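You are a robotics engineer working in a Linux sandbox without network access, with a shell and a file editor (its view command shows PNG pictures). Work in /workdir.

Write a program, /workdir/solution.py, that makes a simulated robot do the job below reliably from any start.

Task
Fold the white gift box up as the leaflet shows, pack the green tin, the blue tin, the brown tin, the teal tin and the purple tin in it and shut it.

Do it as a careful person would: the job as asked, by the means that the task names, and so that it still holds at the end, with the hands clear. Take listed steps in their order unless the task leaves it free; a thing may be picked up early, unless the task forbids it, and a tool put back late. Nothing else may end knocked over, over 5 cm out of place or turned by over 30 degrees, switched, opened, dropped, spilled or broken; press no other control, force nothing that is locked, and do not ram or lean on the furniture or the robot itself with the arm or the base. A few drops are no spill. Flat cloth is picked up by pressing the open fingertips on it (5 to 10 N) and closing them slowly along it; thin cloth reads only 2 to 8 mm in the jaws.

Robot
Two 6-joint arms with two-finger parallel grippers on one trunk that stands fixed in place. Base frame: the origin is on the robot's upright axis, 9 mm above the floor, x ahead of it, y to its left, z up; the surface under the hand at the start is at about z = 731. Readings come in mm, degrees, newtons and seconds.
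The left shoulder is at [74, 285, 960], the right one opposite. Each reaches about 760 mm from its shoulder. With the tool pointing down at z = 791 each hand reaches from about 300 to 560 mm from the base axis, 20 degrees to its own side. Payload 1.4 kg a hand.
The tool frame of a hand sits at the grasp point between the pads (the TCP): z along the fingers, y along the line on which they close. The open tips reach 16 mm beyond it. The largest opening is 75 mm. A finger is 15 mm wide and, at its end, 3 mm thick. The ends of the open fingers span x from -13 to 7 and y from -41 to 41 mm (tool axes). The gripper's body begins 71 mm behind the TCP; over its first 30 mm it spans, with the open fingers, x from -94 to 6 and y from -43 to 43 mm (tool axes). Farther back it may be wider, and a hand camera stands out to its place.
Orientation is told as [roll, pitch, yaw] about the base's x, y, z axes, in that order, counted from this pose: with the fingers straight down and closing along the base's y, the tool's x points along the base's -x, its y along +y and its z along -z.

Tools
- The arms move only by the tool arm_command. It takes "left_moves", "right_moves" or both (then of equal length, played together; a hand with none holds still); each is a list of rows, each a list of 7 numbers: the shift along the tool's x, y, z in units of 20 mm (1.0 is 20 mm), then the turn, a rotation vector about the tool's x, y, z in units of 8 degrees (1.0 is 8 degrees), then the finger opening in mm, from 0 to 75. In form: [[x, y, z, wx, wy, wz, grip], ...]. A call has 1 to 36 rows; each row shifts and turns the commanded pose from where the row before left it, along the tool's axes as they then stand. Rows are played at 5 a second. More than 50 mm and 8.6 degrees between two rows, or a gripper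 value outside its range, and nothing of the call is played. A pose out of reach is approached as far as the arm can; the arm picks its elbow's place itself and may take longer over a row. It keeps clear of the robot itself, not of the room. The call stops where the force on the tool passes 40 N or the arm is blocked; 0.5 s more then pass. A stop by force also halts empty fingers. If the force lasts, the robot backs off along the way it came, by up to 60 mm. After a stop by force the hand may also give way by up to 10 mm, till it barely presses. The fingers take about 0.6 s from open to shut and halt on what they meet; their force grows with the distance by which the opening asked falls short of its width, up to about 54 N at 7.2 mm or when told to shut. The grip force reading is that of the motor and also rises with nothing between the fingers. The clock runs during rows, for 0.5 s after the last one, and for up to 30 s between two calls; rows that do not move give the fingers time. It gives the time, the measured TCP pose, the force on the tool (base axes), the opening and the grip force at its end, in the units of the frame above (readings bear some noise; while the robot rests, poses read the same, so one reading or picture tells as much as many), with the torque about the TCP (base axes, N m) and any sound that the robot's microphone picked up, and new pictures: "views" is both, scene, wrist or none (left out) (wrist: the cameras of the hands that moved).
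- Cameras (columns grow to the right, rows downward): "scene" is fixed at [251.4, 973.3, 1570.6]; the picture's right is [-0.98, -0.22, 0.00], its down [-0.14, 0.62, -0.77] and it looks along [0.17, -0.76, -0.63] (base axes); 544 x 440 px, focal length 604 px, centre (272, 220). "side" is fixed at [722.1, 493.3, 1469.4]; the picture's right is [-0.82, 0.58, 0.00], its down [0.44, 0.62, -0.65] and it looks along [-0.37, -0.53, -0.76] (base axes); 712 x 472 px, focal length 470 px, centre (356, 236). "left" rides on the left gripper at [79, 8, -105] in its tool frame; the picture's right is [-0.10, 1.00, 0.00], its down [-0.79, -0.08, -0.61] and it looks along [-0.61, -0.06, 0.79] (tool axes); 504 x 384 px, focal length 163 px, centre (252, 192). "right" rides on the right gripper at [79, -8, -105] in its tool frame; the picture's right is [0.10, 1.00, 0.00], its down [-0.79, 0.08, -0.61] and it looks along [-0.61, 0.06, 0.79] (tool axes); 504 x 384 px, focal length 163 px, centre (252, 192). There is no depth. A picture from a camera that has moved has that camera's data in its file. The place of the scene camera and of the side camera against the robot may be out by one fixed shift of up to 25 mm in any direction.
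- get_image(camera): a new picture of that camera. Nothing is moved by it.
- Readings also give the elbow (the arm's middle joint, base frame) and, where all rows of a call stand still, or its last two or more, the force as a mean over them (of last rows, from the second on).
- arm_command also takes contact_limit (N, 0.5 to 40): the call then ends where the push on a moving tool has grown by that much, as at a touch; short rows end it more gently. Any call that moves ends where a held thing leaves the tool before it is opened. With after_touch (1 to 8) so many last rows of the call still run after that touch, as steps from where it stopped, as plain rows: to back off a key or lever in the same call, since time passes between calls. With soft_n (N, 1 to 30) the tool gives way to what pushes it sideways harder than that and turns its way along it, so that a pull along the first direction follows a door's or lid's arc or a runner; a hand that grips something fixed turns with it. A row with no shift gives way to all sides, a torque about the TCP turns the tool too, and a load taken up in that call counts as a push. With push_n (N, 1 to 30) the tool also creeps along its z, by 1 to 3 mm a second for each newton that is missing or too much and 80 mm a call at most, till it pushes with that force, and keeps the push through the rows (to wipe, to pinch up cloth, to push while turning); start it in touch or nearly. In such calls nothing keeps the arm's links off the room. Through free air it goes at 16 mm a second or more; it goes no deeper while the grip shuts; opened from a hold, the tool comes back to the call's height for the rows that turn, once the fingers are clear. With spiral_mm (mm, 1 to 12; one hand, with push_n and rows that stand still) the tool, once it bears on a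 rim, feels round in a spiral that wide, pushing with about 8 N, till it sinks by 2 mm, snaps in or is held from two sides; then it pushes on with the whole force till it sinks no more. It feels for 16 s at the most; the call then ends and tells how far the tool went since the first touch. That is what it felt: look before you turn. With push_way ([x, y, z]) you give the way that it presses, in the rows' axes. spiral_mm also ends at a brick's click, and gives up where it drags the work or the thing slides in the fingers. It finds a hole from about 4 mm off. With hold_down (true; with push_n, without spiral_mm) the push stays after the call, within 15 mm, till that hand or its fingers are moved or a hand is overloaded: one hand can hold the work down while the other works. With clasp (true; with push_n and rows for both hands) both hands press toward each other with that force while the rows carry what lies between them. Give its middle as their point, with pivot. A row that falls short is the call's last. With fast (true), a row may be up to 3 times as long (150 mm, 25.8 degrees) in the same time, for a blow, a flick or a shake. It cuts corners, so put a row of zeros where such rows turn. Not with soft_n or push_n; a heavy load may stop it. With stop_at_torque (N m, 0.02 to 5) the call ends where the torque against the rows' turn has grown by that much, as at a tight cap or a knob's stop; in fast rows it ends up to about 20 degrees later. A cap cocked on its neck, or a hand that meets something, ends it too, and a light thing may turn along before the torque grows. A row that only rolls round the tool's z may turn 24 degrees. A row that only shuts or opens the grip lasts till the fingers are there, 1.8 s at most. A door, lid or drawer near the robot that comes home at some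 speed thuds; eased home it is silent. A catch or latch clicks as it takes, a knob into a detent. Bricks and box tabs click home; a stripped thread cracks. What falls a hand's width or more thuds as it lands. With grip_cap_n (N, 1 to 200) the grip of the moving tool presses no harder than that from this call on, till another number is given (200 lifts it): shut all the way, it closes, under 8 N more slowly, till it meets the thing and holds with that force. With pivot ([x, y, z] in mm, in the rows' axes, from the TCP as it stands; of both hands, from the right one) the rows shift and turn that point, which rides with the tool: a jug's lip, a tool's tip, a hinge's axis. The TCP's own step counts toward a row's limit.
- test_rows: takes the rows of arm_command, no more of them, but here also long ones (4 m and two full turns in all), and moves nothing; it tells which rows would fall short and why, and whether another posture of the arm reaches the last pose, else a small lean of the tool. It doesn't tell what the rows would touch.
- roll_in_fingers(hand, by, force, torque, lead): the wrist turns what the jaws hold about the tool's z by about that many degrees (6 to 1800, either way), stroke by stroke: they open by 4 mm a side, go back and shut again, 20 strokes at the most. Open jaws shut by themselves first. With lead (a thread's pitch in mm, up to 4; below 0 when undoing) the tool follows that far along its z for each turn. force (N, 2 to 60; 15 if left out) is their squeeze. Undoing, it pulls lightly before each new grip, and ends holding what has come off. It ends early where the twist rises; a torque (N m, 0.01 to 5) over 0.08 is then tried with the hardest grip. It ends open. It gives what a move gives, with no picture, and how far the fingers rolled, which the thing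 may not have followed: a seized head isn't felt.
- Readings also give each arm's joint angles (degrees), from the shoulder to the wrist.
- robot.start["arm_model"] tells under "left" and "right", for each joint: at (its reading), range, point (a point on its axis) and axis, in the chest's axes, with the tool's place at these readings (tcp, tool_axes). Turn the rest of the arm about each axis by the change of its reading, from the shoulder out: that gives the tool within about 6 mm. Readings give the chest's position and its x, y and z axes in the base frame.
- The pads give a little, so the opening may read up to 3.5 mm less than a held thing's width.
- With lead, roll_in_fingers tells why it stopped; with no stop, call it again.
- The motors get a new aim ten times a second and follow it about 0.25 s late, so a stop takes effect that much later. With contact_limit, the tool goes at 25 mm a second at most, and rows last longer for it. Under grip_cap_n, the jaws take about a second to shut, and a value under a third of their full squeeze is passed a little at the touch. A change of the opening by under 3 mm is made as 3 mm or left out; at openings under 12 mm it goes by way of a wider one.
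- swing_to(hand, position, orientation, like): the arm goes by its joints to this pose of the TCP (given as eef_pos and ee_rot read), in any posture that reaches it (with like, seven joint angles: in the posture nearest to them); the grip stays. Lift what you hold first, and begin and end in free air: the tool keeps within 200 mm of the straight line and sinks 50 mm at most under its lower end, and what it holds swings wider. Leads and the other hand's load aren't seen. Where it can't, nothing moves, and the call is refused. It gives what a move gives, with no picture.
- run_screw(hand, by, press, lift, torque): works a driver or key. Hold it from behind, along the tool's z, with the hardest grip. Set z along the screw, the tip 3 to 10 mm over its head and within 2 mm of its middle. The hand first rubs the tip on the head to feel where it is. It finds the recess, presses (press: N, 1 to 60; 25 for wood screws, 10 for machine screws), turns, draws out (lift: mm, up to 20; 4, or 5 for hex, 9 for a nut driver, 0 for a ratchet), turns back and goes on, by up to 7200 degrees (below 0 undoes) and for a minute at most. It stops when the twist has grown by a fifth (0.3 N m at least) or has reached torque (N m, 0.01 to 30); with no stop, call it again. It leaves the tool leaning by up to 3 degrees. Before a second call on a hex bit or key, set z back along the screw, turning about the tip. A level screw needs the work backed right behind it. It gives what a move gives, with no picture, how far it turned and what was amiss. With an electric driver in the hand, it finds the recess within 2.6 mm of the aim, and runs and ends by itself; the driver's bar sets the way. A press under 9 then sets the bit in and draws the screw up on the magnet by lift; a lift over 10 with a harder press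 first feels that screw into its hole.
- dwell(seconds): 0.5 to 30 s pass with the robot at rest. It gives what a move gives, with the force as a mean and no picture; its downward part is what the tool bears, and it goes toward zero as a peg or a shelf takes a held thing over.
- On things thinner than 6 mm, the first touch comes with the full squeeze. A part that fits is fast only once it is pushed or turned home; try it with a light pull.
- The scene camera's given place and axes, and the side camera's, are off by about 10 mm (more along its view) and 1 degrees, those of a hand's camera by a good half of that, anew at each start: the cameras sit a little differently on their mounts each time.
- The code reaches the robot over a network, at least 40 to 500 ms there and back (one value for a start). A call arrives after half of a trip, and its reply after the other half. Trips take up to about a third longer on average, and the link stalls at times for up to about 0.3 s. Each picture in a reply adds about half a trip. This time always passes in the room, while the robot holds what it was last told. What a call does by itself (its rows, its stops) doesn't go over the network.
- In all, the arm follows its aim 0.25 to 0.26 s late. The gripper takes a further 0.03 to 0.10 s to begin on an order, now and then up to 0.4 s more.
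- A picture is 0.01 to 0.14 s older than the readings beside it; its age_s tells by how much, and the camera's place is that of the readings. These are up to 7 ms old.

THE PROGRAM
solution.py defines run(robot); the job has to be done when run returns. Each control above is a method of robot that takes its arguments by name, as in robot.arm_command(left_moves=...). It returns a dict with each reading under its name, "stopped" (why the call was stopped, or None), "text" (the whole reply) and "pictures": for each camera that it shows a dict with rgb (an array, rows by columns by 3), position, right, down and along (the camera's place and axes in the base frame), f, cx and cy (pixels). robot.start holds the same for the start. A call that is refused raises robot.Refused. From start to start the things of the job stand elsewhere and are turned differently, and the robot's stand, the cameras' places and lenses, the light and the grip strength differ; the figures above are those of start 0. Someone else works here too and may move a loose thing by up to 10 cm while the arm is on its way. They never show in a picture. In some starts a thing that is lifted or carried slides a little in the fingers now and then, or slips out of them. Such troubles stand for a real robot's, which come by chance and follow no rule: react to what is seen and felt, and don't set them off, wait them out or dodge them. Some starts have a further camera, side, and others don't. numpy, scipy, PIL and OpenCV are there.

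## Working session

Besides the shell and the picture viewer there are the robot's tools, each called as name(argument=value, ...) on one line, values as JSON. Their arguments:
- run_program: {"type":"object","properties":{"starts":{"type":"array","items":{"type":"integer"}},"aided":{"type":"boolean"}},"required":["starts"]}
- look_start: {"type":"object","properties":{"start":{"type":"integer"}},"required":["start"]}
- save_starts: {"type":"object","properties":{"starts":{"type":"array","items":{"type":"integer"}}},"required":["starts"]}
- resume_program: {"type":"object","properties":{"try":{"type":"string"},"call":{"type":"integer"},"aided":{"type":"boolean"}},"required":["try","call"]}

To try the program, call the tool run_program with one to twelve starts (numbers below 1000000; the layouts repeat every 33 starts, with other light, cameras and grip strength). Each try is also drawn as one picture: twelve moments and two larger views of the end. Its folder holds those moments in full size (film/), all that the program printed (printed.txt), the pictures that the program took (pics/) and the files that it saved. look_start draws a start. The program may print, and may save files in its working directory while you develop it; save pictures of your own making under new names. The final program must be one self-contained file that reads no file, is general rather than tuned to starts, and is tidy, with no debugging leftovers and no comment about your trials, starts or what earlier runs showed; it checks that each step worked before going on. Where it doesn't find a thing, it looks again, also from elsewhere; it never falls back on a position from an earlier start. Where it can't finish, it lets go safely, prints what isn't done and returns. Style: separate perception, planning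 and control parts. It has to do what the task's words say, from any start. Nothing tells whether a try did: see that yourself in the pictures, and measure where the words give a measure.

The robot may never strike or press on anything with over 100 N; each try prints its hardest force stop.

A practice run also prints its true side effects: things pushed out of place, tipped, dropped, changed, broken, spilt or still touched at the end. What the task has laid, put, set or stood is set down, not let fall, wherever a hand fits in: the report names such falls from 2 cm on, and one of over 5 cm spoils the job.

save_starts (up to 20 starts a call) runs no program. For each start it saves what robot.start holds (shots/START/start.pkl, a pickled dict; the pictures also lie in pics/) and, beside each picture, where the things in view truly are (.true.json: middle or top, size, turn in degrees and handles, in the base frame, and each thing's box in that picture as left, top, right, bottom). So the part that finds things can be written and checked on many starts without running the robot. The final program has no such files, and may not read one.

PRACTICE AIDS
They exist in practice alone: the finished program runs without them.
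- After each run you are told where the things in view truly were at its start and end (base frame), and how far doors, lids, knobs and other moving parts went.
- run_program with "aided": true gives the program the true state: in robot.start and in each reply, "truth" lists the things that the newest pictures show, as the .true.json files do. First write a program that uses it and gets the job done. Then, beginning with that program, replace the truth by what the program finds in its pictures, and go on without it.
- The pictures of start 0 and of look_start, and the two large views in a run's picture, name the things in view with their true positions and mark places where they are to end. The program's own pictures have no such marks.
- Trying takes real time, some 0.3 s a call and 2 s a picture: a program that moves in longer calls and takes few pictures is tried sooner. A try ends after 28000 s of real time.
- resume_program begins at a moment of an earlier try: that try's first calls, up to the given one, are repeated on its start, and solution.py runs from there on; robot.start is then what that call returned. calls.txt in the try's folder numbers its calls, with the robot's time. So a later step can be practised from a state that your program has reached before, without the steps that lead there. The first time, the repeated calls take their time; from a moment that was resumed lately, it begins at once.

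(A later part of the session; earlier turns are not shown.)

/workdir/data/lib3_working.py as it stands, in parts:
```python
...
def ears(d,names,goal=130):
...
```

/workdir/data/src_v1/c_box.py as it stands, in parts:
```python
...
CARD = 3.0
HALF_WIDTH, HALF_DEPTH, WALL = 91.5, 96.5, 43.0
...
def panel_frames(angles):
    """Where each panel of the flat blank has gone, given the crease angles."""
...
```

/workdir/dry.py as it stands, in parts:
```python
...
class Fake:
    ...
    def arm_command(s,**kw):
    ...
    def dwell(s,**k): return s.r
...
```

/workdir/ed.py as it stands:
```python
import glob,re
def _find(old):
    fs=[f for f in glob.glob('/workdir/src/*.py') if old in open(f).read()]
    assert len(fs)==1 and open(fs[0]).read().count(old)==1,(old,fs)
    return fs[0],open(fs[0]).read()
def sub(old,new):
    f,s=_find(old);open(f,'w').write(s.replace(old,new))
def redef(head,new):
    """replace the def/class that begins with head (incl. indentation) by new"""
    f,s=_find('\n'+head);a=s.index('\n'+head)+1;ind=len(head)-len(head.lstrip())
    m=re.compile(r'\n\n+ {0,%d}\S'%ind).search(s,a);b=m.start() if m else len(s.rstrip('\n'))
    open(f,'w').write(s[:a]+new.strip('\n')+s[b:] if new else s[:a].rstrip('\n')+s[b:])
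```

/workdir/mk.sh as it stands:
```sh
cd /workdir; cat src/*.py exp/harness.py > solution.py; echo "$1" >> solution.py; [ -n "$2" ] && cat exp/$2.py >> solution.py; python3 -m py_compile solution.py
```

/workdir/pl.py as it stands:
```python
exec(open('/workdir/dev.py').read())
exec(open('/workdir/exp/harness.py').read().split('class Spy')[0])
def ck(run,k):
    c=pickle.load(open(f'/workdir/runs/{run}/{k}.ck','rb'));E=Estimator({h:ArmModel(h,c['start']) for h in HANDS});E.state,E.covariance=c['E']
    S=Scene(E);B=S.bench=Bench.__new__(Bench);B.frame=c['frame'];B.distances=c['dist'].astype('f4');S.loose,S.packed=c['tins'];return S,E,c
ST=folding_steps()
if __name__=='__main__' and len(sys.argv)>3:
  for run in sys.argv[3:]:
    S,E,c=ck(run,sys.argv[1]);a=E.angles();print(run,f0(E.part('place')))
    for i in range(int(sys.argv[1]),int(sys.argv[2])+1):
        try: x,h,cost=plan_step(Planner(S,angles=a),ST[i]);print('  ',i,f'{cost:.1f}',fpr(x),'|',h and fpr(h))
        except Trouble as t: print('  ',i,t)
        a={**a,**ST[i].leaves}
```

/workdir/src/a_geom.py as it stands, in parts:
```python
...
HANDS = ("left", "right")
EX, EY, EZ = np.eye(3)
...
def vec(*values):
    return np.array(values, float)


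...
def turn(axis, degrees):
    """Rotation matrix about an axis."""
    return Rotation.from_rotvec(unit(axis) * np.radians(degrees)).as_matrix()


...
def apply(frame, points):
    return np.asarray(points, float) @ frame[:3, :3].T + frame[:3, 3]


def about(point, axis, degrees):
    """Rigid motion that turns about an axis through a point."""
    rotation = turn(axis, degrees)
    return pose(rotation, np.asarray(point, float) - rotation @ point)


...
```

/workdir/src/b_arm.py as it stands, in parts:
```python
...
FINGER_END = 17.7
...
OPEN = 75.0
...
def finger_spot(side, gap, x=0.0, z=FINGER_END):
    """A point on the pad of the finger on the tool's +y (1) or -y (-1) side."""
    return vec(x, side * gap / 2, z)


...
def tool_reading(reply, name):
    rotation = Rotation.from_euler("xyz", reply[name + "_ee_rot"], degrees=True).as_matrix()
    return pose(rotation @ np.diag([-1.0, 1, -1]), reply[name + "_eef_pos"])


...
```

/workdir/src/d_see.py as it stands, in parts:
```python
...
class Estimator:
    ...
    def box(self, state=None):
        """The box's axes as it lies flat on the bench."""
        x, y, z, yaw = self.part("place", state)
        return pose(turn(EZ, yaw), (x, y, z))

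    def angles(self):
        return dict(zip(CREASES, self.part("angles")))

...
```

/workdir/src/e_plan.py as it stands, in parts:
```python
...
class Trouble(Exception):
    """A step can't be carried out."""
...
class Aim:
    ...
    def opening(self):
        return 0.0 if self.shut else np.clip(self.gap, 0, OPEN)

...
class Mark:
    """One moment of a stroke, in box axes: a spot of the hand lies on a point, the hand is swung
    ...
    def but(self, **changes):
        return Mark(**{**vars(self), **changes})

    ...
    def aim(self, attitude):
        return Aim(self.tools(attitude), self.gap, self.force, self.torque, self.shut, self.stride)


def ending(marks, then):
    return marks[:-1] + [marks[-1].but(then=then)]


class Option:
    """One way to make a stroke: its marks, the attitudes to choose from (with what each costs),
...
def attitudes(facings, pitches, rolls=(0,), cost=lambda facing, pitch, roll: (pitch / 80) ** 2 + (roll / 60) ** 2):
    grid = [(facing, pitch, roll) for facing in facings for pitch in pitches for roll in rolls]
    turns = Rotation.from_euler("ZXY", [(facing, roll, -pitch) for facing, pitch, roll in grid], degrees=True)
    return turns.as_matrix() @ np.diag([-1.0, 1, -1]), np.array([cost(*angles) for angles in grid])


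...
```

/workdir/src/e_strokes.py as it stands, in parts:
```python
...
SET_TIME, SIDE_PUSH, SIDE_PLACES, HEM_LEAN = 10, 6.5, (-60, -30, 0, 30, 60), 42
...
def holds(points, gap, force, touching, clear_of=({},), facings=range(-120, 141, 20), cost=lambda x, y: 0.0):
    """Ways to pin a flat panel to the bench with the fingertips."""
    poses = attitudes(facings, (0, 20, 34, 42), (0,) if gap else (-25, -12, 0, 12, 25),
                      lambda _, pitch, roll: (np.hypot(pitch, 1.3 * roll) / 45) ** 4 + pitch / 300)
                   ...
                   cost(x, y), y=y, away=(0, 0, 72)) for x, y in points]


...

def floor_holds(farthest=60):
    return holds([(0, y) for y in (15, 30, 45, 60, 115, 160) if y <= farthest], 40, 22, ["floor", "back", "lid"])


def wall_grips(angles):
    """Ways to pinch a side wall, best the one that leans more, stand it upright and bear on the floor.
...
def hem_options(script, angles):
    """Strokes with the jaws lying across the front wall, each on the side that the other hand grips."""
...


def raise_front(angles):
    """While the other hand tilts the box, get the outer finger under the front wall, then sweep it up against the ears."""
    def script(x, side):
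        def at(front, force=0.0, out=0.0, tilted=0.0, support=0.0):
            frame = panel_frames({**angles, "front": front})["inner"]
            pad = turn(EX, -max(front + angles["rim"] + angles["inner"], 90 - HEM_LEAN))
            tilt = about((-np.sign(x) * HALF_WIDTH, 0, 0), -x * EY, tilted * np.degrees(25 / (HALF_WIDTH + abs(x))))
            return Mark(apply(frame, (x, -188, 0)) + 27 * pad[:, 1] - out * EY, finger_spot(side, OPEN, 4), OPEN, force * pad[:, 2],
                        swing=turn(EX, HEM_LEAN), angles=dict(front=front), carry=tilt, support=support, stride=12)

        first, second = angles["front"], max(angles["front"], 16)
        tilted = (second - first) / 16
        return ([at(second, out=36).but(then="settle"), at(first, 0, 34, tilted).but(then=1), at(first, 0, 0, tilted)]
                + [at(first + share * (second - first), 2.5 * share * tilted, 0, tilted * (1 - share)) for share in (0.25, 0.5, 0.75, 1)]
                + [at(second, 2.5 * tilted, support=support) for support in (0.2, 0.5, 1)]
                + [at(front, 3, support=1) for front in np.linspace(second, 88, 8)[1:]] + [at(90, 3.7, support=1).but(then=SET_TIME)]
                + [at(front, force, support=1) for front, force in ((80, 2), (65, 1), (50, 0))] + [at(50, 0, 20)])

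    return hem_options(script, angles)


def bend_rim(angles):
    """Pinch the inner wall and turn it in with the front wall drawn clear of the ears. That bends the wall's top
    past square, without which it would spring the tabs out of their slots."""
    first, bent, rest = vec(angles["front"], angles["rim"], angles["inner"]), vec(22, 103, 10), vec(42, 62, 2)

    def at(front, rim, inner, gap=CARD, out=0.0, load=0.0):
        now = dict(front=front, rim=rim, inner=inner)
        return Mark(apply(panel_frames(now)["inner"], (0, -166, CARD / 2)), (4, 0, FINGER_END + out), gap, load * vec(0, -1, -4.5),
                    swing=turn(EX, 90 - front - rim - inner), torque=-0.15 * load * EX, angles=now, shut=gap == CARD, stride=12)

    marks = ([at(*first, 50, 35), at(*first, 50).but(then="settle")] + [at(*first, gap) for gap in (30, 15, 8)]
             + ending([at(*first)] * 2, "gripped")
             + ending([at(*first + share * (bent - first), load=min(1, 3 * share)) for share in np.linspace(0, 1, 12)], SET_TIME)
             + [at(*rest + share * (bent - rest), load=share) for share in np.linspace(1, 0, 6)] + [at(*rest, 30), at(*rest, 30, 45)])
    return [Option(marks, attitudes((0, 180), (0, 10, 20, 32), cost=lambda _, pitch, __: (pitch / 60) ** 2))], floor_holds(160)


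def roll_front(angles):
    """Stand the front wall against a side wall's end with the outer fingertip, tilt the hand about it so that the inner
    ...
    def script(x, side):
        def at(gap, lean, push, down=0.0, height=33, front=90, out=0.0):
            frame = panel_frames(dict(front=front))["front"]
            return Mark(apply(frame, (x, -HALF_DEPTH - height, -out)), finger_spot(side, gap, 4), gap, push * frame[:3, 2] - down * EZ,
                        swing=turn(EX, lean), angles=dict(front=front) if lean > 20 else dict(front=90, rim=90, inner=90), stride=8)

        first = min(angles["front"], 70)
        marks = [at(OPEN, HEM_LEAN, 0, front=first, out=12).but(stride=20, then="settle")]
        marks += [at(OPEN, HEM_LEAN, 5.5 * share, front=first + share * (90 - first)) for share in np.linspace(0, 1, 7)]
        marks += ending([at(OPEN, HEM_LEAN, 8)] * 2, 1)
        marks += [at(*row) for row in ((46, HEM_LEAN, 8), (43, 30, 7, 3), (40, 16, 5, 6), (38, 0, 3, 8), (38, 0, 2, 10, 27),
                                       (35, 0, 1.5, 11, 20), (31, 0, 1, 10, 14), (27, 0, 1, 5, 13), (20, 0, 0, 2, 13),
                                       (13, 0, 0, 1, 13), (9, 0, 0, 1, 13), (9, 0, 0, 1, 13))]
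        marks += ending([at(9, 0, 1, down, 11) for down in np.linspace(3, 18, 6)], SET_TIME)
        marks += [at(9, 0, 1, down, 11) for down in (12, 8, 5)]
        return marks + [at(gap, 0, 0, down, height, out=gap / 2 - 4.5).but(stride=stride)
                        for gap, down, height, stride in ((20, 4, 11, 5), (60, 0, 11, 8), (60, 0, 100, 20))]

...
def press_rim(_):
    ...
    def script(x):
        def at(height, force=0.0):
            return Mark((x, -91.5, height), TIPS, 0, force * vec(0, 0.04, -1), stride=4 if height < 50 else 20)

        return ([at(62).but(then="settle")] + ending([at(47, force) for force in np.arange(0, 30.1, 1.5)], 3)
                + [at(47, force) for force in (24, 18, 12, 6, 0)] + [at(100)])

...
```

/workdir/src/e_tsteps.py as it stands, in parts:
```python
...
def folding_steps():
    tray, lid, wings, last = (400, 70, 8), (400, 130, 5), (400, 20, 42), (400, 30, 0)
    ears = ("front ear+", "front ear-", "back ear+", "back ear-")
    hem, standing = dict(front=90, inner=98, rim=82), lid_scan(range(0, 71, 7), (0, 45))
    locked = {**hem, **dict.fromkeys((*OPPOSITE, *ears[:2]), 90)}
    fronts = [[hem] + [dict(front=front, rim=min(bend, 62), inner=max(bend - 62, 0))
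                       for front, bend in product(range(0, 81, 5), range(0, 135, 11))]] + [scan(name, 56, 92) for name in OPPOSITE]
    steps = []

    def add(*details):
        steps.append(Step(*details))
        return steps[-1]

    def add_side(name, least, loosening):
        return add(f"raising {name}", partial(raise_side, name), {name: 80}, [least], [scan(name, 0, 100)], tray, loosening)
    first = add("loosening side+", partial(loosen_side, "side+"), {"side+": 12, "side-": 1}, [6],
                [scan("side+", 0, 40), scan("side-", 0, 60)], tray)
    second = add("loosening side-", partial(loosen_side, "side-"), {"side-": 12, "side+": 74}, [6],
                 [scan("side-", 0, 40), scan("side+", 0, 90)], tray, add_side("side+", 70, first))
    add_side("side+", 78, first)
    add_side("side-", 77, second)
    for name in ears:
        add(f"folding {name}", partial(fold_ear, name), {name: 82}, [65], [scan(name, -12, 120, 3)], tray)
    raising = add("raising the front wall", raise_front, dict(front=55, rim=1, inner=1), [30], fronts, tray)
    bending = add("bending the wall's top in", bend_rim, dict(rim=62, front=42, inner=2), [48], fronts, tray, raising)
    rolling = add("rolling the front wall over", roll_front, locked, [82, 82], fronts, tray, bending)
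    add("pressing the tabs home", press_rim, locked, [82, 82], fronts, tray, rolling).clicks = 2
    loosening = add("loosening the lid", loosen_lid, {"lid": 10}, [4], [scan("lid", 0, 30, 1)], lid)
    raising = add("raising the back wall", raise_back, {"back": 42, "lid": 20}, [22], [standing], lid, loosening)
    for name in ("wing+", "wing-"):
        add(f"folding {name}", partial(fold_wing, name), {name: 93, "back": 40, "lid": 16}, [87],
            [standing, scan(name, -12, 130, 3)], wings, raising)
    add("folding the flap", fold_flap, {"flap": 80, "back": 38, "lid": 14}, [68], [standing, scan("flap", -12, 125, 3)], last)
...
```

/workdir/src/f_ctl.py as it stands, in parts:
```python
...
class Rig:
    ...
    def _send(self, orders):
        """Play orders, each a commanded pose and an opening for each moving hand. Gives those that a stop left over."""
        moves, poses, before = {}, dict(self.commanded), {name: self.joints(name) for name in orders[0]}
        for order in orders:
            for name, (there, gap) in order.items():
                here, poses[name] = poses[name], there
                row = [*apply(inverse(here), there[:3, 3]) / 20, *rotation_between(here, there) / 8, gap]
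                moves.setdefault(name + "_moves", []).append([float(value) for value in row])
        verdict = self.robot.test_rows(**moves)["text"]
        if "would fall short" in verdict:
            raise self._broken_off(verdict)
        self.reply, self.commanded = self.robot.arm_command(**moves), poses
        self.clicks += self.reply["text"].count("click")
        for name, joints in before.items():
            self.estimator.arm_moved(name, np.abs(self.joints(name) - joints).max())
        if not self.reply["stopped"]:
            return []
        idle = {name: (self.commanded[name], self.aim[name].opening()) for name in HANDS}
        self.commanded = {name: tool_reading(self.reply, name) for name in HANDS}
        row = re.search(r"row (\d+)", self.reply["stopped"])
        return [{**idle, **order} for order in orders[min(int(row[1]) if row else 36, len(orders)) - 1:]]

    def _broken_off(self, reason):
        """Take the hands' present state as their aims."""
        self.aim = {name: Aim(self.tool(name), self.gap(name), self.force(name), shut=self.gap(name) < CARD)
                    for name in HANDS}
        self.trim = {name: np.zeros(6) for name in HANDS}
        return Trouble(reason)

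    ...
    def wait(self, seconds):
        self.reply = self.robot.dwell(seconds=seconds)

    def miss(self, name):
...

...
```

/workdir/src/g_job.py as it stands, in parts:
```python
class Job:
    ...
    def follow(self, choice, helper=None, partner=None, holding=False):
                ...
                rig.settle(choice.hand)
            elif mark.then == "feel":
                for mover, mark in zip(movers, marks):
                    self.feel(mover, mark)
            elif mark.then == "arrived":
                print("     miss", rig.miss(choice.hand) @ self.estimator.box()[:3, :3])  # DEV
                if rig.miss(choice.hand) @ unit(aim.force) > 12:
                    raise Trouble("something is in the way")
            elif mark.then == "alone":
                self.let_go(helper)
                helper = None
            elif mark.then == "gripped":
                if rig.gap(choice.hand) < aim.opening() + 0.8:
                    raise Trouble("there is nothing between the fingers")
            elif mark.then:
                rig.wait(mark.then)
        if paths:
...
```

View /workdir/v/m.png

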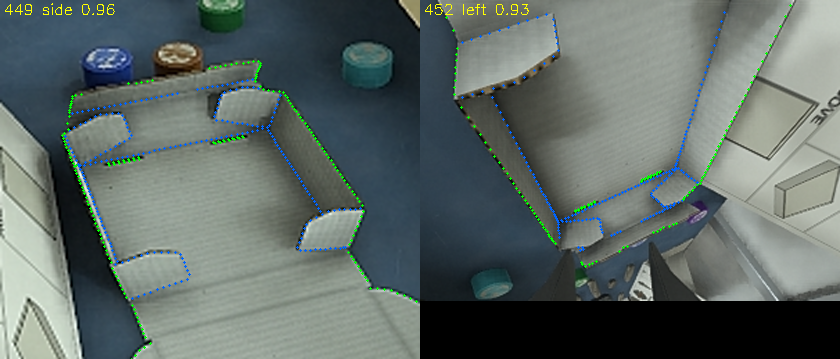

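```bash
cd /workdir && python3 - <<'EOF'
exec(open('/workdir/ed.py').read())
sub('''        self.reply, self.commanded = self.robot.arm_command(**moves), poses
        self.clicks += self.reply["text"].count("click")
''','''        self.commanded = poses
        self._take(self.robot.arm_command(**moves))
''')
sub('''        idle = {name: (self.commanded[name], self.aim[name].opening()) for name in HANDS}
        self.commanded = {name: tool_reading(self.reply, name) for name in HANDS}
''','''        idle = {name: (poses[name], self.aim[name].opening()) for name in HANDS}
''')
sub('''    def _broken_off(self, reason):''','''    def _take(self, reply):
        """After any stop, the next rows of both hands count from where they are."""
        self.reply = reply
        self.clicks += reply["text"].count("click")
        if reply["stopped"]:
            self.commanded = {name: tool_reading(reply, name) for name in HANDS}

    def _broken_off(self, reason):''')
sub('''        self.reply = self.robot.dwell(seconds=seconds)
''','''        self._take(self.robot.dwell(seconds=seconds))
        if self.reply["stopped"]:
            raise self._broken_off(self.reply["stopped"])
''')
redef('def raise_front(','''
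def raise_front(angles):
    """While the other hand tilts the box, get the outer finger under the front wall and sweep it up against the ears.
    Then push again near the free edge, which starts the crease of the wall's top."""
    def script(x, side):
        def at(front, force=0.0, out=0.0, tilted=0.0, support=1.0, lap=27, rim=0):
            bent = dict(front=front, rim=max(rim, angles["rim"]), inner=angles["inner"] + 9 * bool(rim))
            pad = turn(EX, -max(sum(bent.values()), 90 - HEM_LEAN))
            tilt = about((-np.sign(x) * HALF_WIDTH, 0, 0), -x * EY, tilted * np.degrees(25 / (HALF_WIDTH + abs(x))))
            return Mark(apply(panel_frames(bent)["inner"], (x, -187, 0)) + lap * pad[:, 1] - out * EY, finger_spot(side, OPEN, 4),
                        OPEN, force * pad[:, 2], swing=turn(EX, HEM_LEAN), angles=bent, carry=tilt, support=support, stride=12)

        first, second = angles["front"], max(angles["front"], 16)
        tilted = (second - first) / 16
        marks = [at(second, 0, 36, 0, 0).but(then="settle"), at(first, 0, 34, tilted, 0).but(then=1)]
        marks += [at(first + share * (second - first), 2.5 * share * tilted, 0, tilted * (1 - share), 0) for share in np.linspace(0, 1, 5)]
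        marks += [at(second, 2.5 * tilted, support=support) for support in (0.2, 0.5, 1)]
        marks += [at(front, 3) for front in np.linspace(second, 90, 8)[1:]]
        marks += [at(70, 1.5), at(50), at(50, out=10), at(50, out=10, lap=9).but(then="settle")]
        marks += [at(front, force, lap=9) for front, force in np.linspace((52, 0), (90, 2.5), 5)]
        marks += ending([at(90, 5.5, lap=9, rim=rim) for rim in np.linspace(12, 58, 6)], SET_TIME)
        return marks + [at(front, force, out, lap=9, rim=rim) for front, force, out, rim in
                        ((85, 2.5, 0, 45), (68, 1, 0, 35), (52, 0, 0, 25), (52, 0, 20, 25))]

    return hem_options(script, angles)
''')
redef('def bend_rim(','''
def bend_rim(angles):
    """Pinch the inner wall, lean it in and lay the front wall down under it. That bends the wall's top
    well past square, without which it would spring the tabs out of their slots."""
    first, rest = vec(angles["front"], angles["rim"], angles["inner"]), vec(30, 70, 2)

    def at(front, rim, inner, inward=0.0, down=0.0, gap=CARD, out=0.0):
        now = dict(front=front, rim=rim, inner=inner)
        return Mark(apply(panel_frames(now)["inner"], (0, -168, CARD / 2)), (4, 0, FINGER_END + out), gap, (0, inward, -down),
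                    swing=turn(EX, 90 - front - rim - inner), torque=-0.012 * down * EX, angles=now, shut=gap == CARD, stride=12)

    leaning, laid = vec(65, max(first[1] + 18, 50), 8, 0, 5), vec(0, 120, 10, 1, 9)
    marks = ([at(*first, gap=50, out=35), at(*first, gap=50).but(then="settle")] + [at(*first, gap=gap) for gap in (30, 15, 8)]
             + ending([at(*first)] * 2, "gripped") + [at(*row) for row in np.linspace([*first, 0, 0], leaning, 6)]
             + ending([at(*row) for row in np.linspace(leaning, laid, 10)], SET_TIME)
             + [at(*row) for row in np.linspace(laid, [*rest, 0, 0], 7)] + [at(*rest, gap=30), at(*rest, gap=30, out=55)])
    return [Option(marks, attitudes((0, 180), (0, 10, 20, 32), cost=lambda _, pitch, __: (pitch / 60) ** 2))], floor_holds(160)
''')
sub('''        marks += [at(*row) for row in ((46, HEM_LEAN, 8), (43, 30, 7, 3), (40, 16, 5, 6), (38, 0, 3, 8), (38, 0, 2, 10, 27),
                                       (35, 0, 1.5, 11, 20), (31, 0, 1, 10, 14), (27, 0, 1, 5, 13), (20, 0, 0, 2, 13),
                                       (13, 0, 0, 1, 13), (9, 0, 0, 1, 13), (9, 0, 0, 1, 13))]
        marks += ending([at(9, 0, 1, down, 11) for down in np.linspace(3, 18, 6)], SET_TIME)
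        marks += [at(9, 0, 1, down, 11) for down in (12, 8, 5)]
''','''        marks += [at(46, HEM_LEAN, 8), at(43, 30, 7, 1), at(40, 16, 5, 4), at(39, 0, 3, 7)]
        marks += [at(*row).but(then="arrived") for row in ((39, 0, 2, 9, 29), (37, 0, 1.5, 10, 21), (32, 0, 1, 10, 14))]
        marks += [at(gap, 0, 0, down, 12) for gap, down in ((27, 5), (20, 2), (13, 1), (9, 1), (9, 1))]
        marks += ending([at(9, 0, 1, down, 10) for down in np.linspace(3, 15, 5)], SET_TIME)
        marks += [at(9, 0, 1, down, 10) for down in (10, 5)]
''')
sub('''ending([at(47, force) for force in np.arange(0, 30.1, 1.5)], 3)
                + [at''','''ending([at(47, force) for force in (0, 2, 4, 6, 8, 10)], "borne")
                + ending([at(47, force) for force in np.arange(12, 30.1, 1.5)], 3) + [at''')
sub('''            elif mark.then == "alone":''','''            elif mark.then == "borne":
                print("     miss", rig.miss(choice.hand) @ self.estimator.box()[:3, :3])  # DEV
                if np.abs(rig.miss(choice.hand) @ self.estimator.box()[:3, 1:3]).max() > 6:
                    raise Trouble("the fingertips don't rest where they should")
            elif mark.then == "alone":''')
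sub("dict(front=55, rim=1, inner=1), [30]","dict(front=55, rim=32, inner=2), [18, 15]")
sub("dict(rim=62, front=42, inner=2), [48]","dict(rim=70, front=30, inner=2), [56]")
sub("rim=min(bend, 62), inner=max(bend - 62, 0))","rim=min(bend, 70), inner=max(bend - 70, 0))")
sub("range(0, 135, 11)","range(0, 141, 10)")
sub('''def floor_holds(farthest=60):
    return holds([(0, y) for y in (15, 30, 45, 60, 115, 160) if y <= farthest], 40, 22, ["floor", "back", "lid"])


''','')
sub('''    return [Option(marks, attitudes((0, 180), (0, 10, 20, 32), cost=lambda _, pitch, __: (pitch / 60) ** 2))], floor_holds(160)''',
'''    return ([Option(marks, attitudes((0, 180), (0, 10, 20, 32), cost=lambda _, pitch, __: (pitch / 60) ** 2))],
            holds([(0, y) for y in (45, 60, 115, 160)], 40, 16, ["floor", "back", "lid"]))''')
EOF
python3 pl.py 9 11 081_start{1,2}; grep -n '^3 ' runs/081_start{1,2,17}/printed.txt; ./mk.sh "RESUME=[('081_start%d'%k,9) for k in (1,2,4,14,17)];UNTIL=12;CHECKS=4;FINE=3;FS='roll|bend'"
```

```text
081_start1 [380 82 730 2]
   9 2.0 r[-50 -202](-0,20,42) | l[-95 60](-90,30,1)
   10 0.5 r[0 -122](-0,32,-12) | l[0 160](20,-0,0)
   11 1.7 r[-20 -132](-0,-0,0) | l[-95 60](-90,15,1)
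081_start2 [372 -8 740 11]
   9 2.2 r[20 -202](0,10,42) | l[95 60](-90,30,-1)
   10 0.1 r[0 -122](0,10,-12) | l[0 160](60,-0,0)
   11 2.3 r[20 -132](-0,10,0) | l[95 60](-90,30,-1)
runs/081_start1/printed.txt:15:3 raising side+ #118
runs/081_start2/printed.txt:21:3 raising side+ #166
runs/081_start17/printed.txt:15:3 raising side+ #114
```

```bash
cd /workdir && ls && wc -l src/*.py exp/harness.py && cat mk.sh lg.sh && ls runs 2>/dev/null | tail -5
```

```text
__pycache__
bm
bm.py
bm_build.py
bm_comp.py
bm_ev.py
bm_ev2.py
bm_live.py
bmc0.pkl
bmc1.pkl
crop.py
data
dev.py
dr.sh
dry.py
ed.py
exp
last.sh
lg.sh
mk.sh
mont.py
mx.py
ov.py
pics
pl.py
qd.py
runs
shots
show.sh
smoke.py
solution.py
src
src_bak_089
start0
t1.py
t_blk.py
t_col.py
t_dbg.py
t_feas.py
t_find.py
t_map.py
t_tin.py
t_tinr.py
t_tsc.py
top.py
tr.py
ts.py
v
vw.py
   118 src/a_geom.py
   158 src/b_arm.py
    65 src/c_box.py
   466 src/d_see.py
   105 src/d_seeb.py
    92 src/d_seec.py
   279 src/e_plan.py
   443 src/e_strokes.py
   238 src/e_tsteps.py
   135 src/f_ctl.py
   297 src/g_job.py
   113 exp/harness.py
  2509 total
cd /workdir; cat src/*.py exp/harness.py > solution.py; echo "$1" >> solution.py; [ -n "$2" ] && cat exp/$2.py >> solution.py; python3 -m py_compile solution.py
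for d in /workdir/runs/$1*; do echo "== $(basename $d)"; grep -v '^ *\.$' $d/printed.txt | sed 's/ box\[[^]]*\] err/ e/' | cut -c1-${W:-170} | grep -E "${2:-.}"; done
088_start1
089_start1
090_start14
091_start1
092_start1
```

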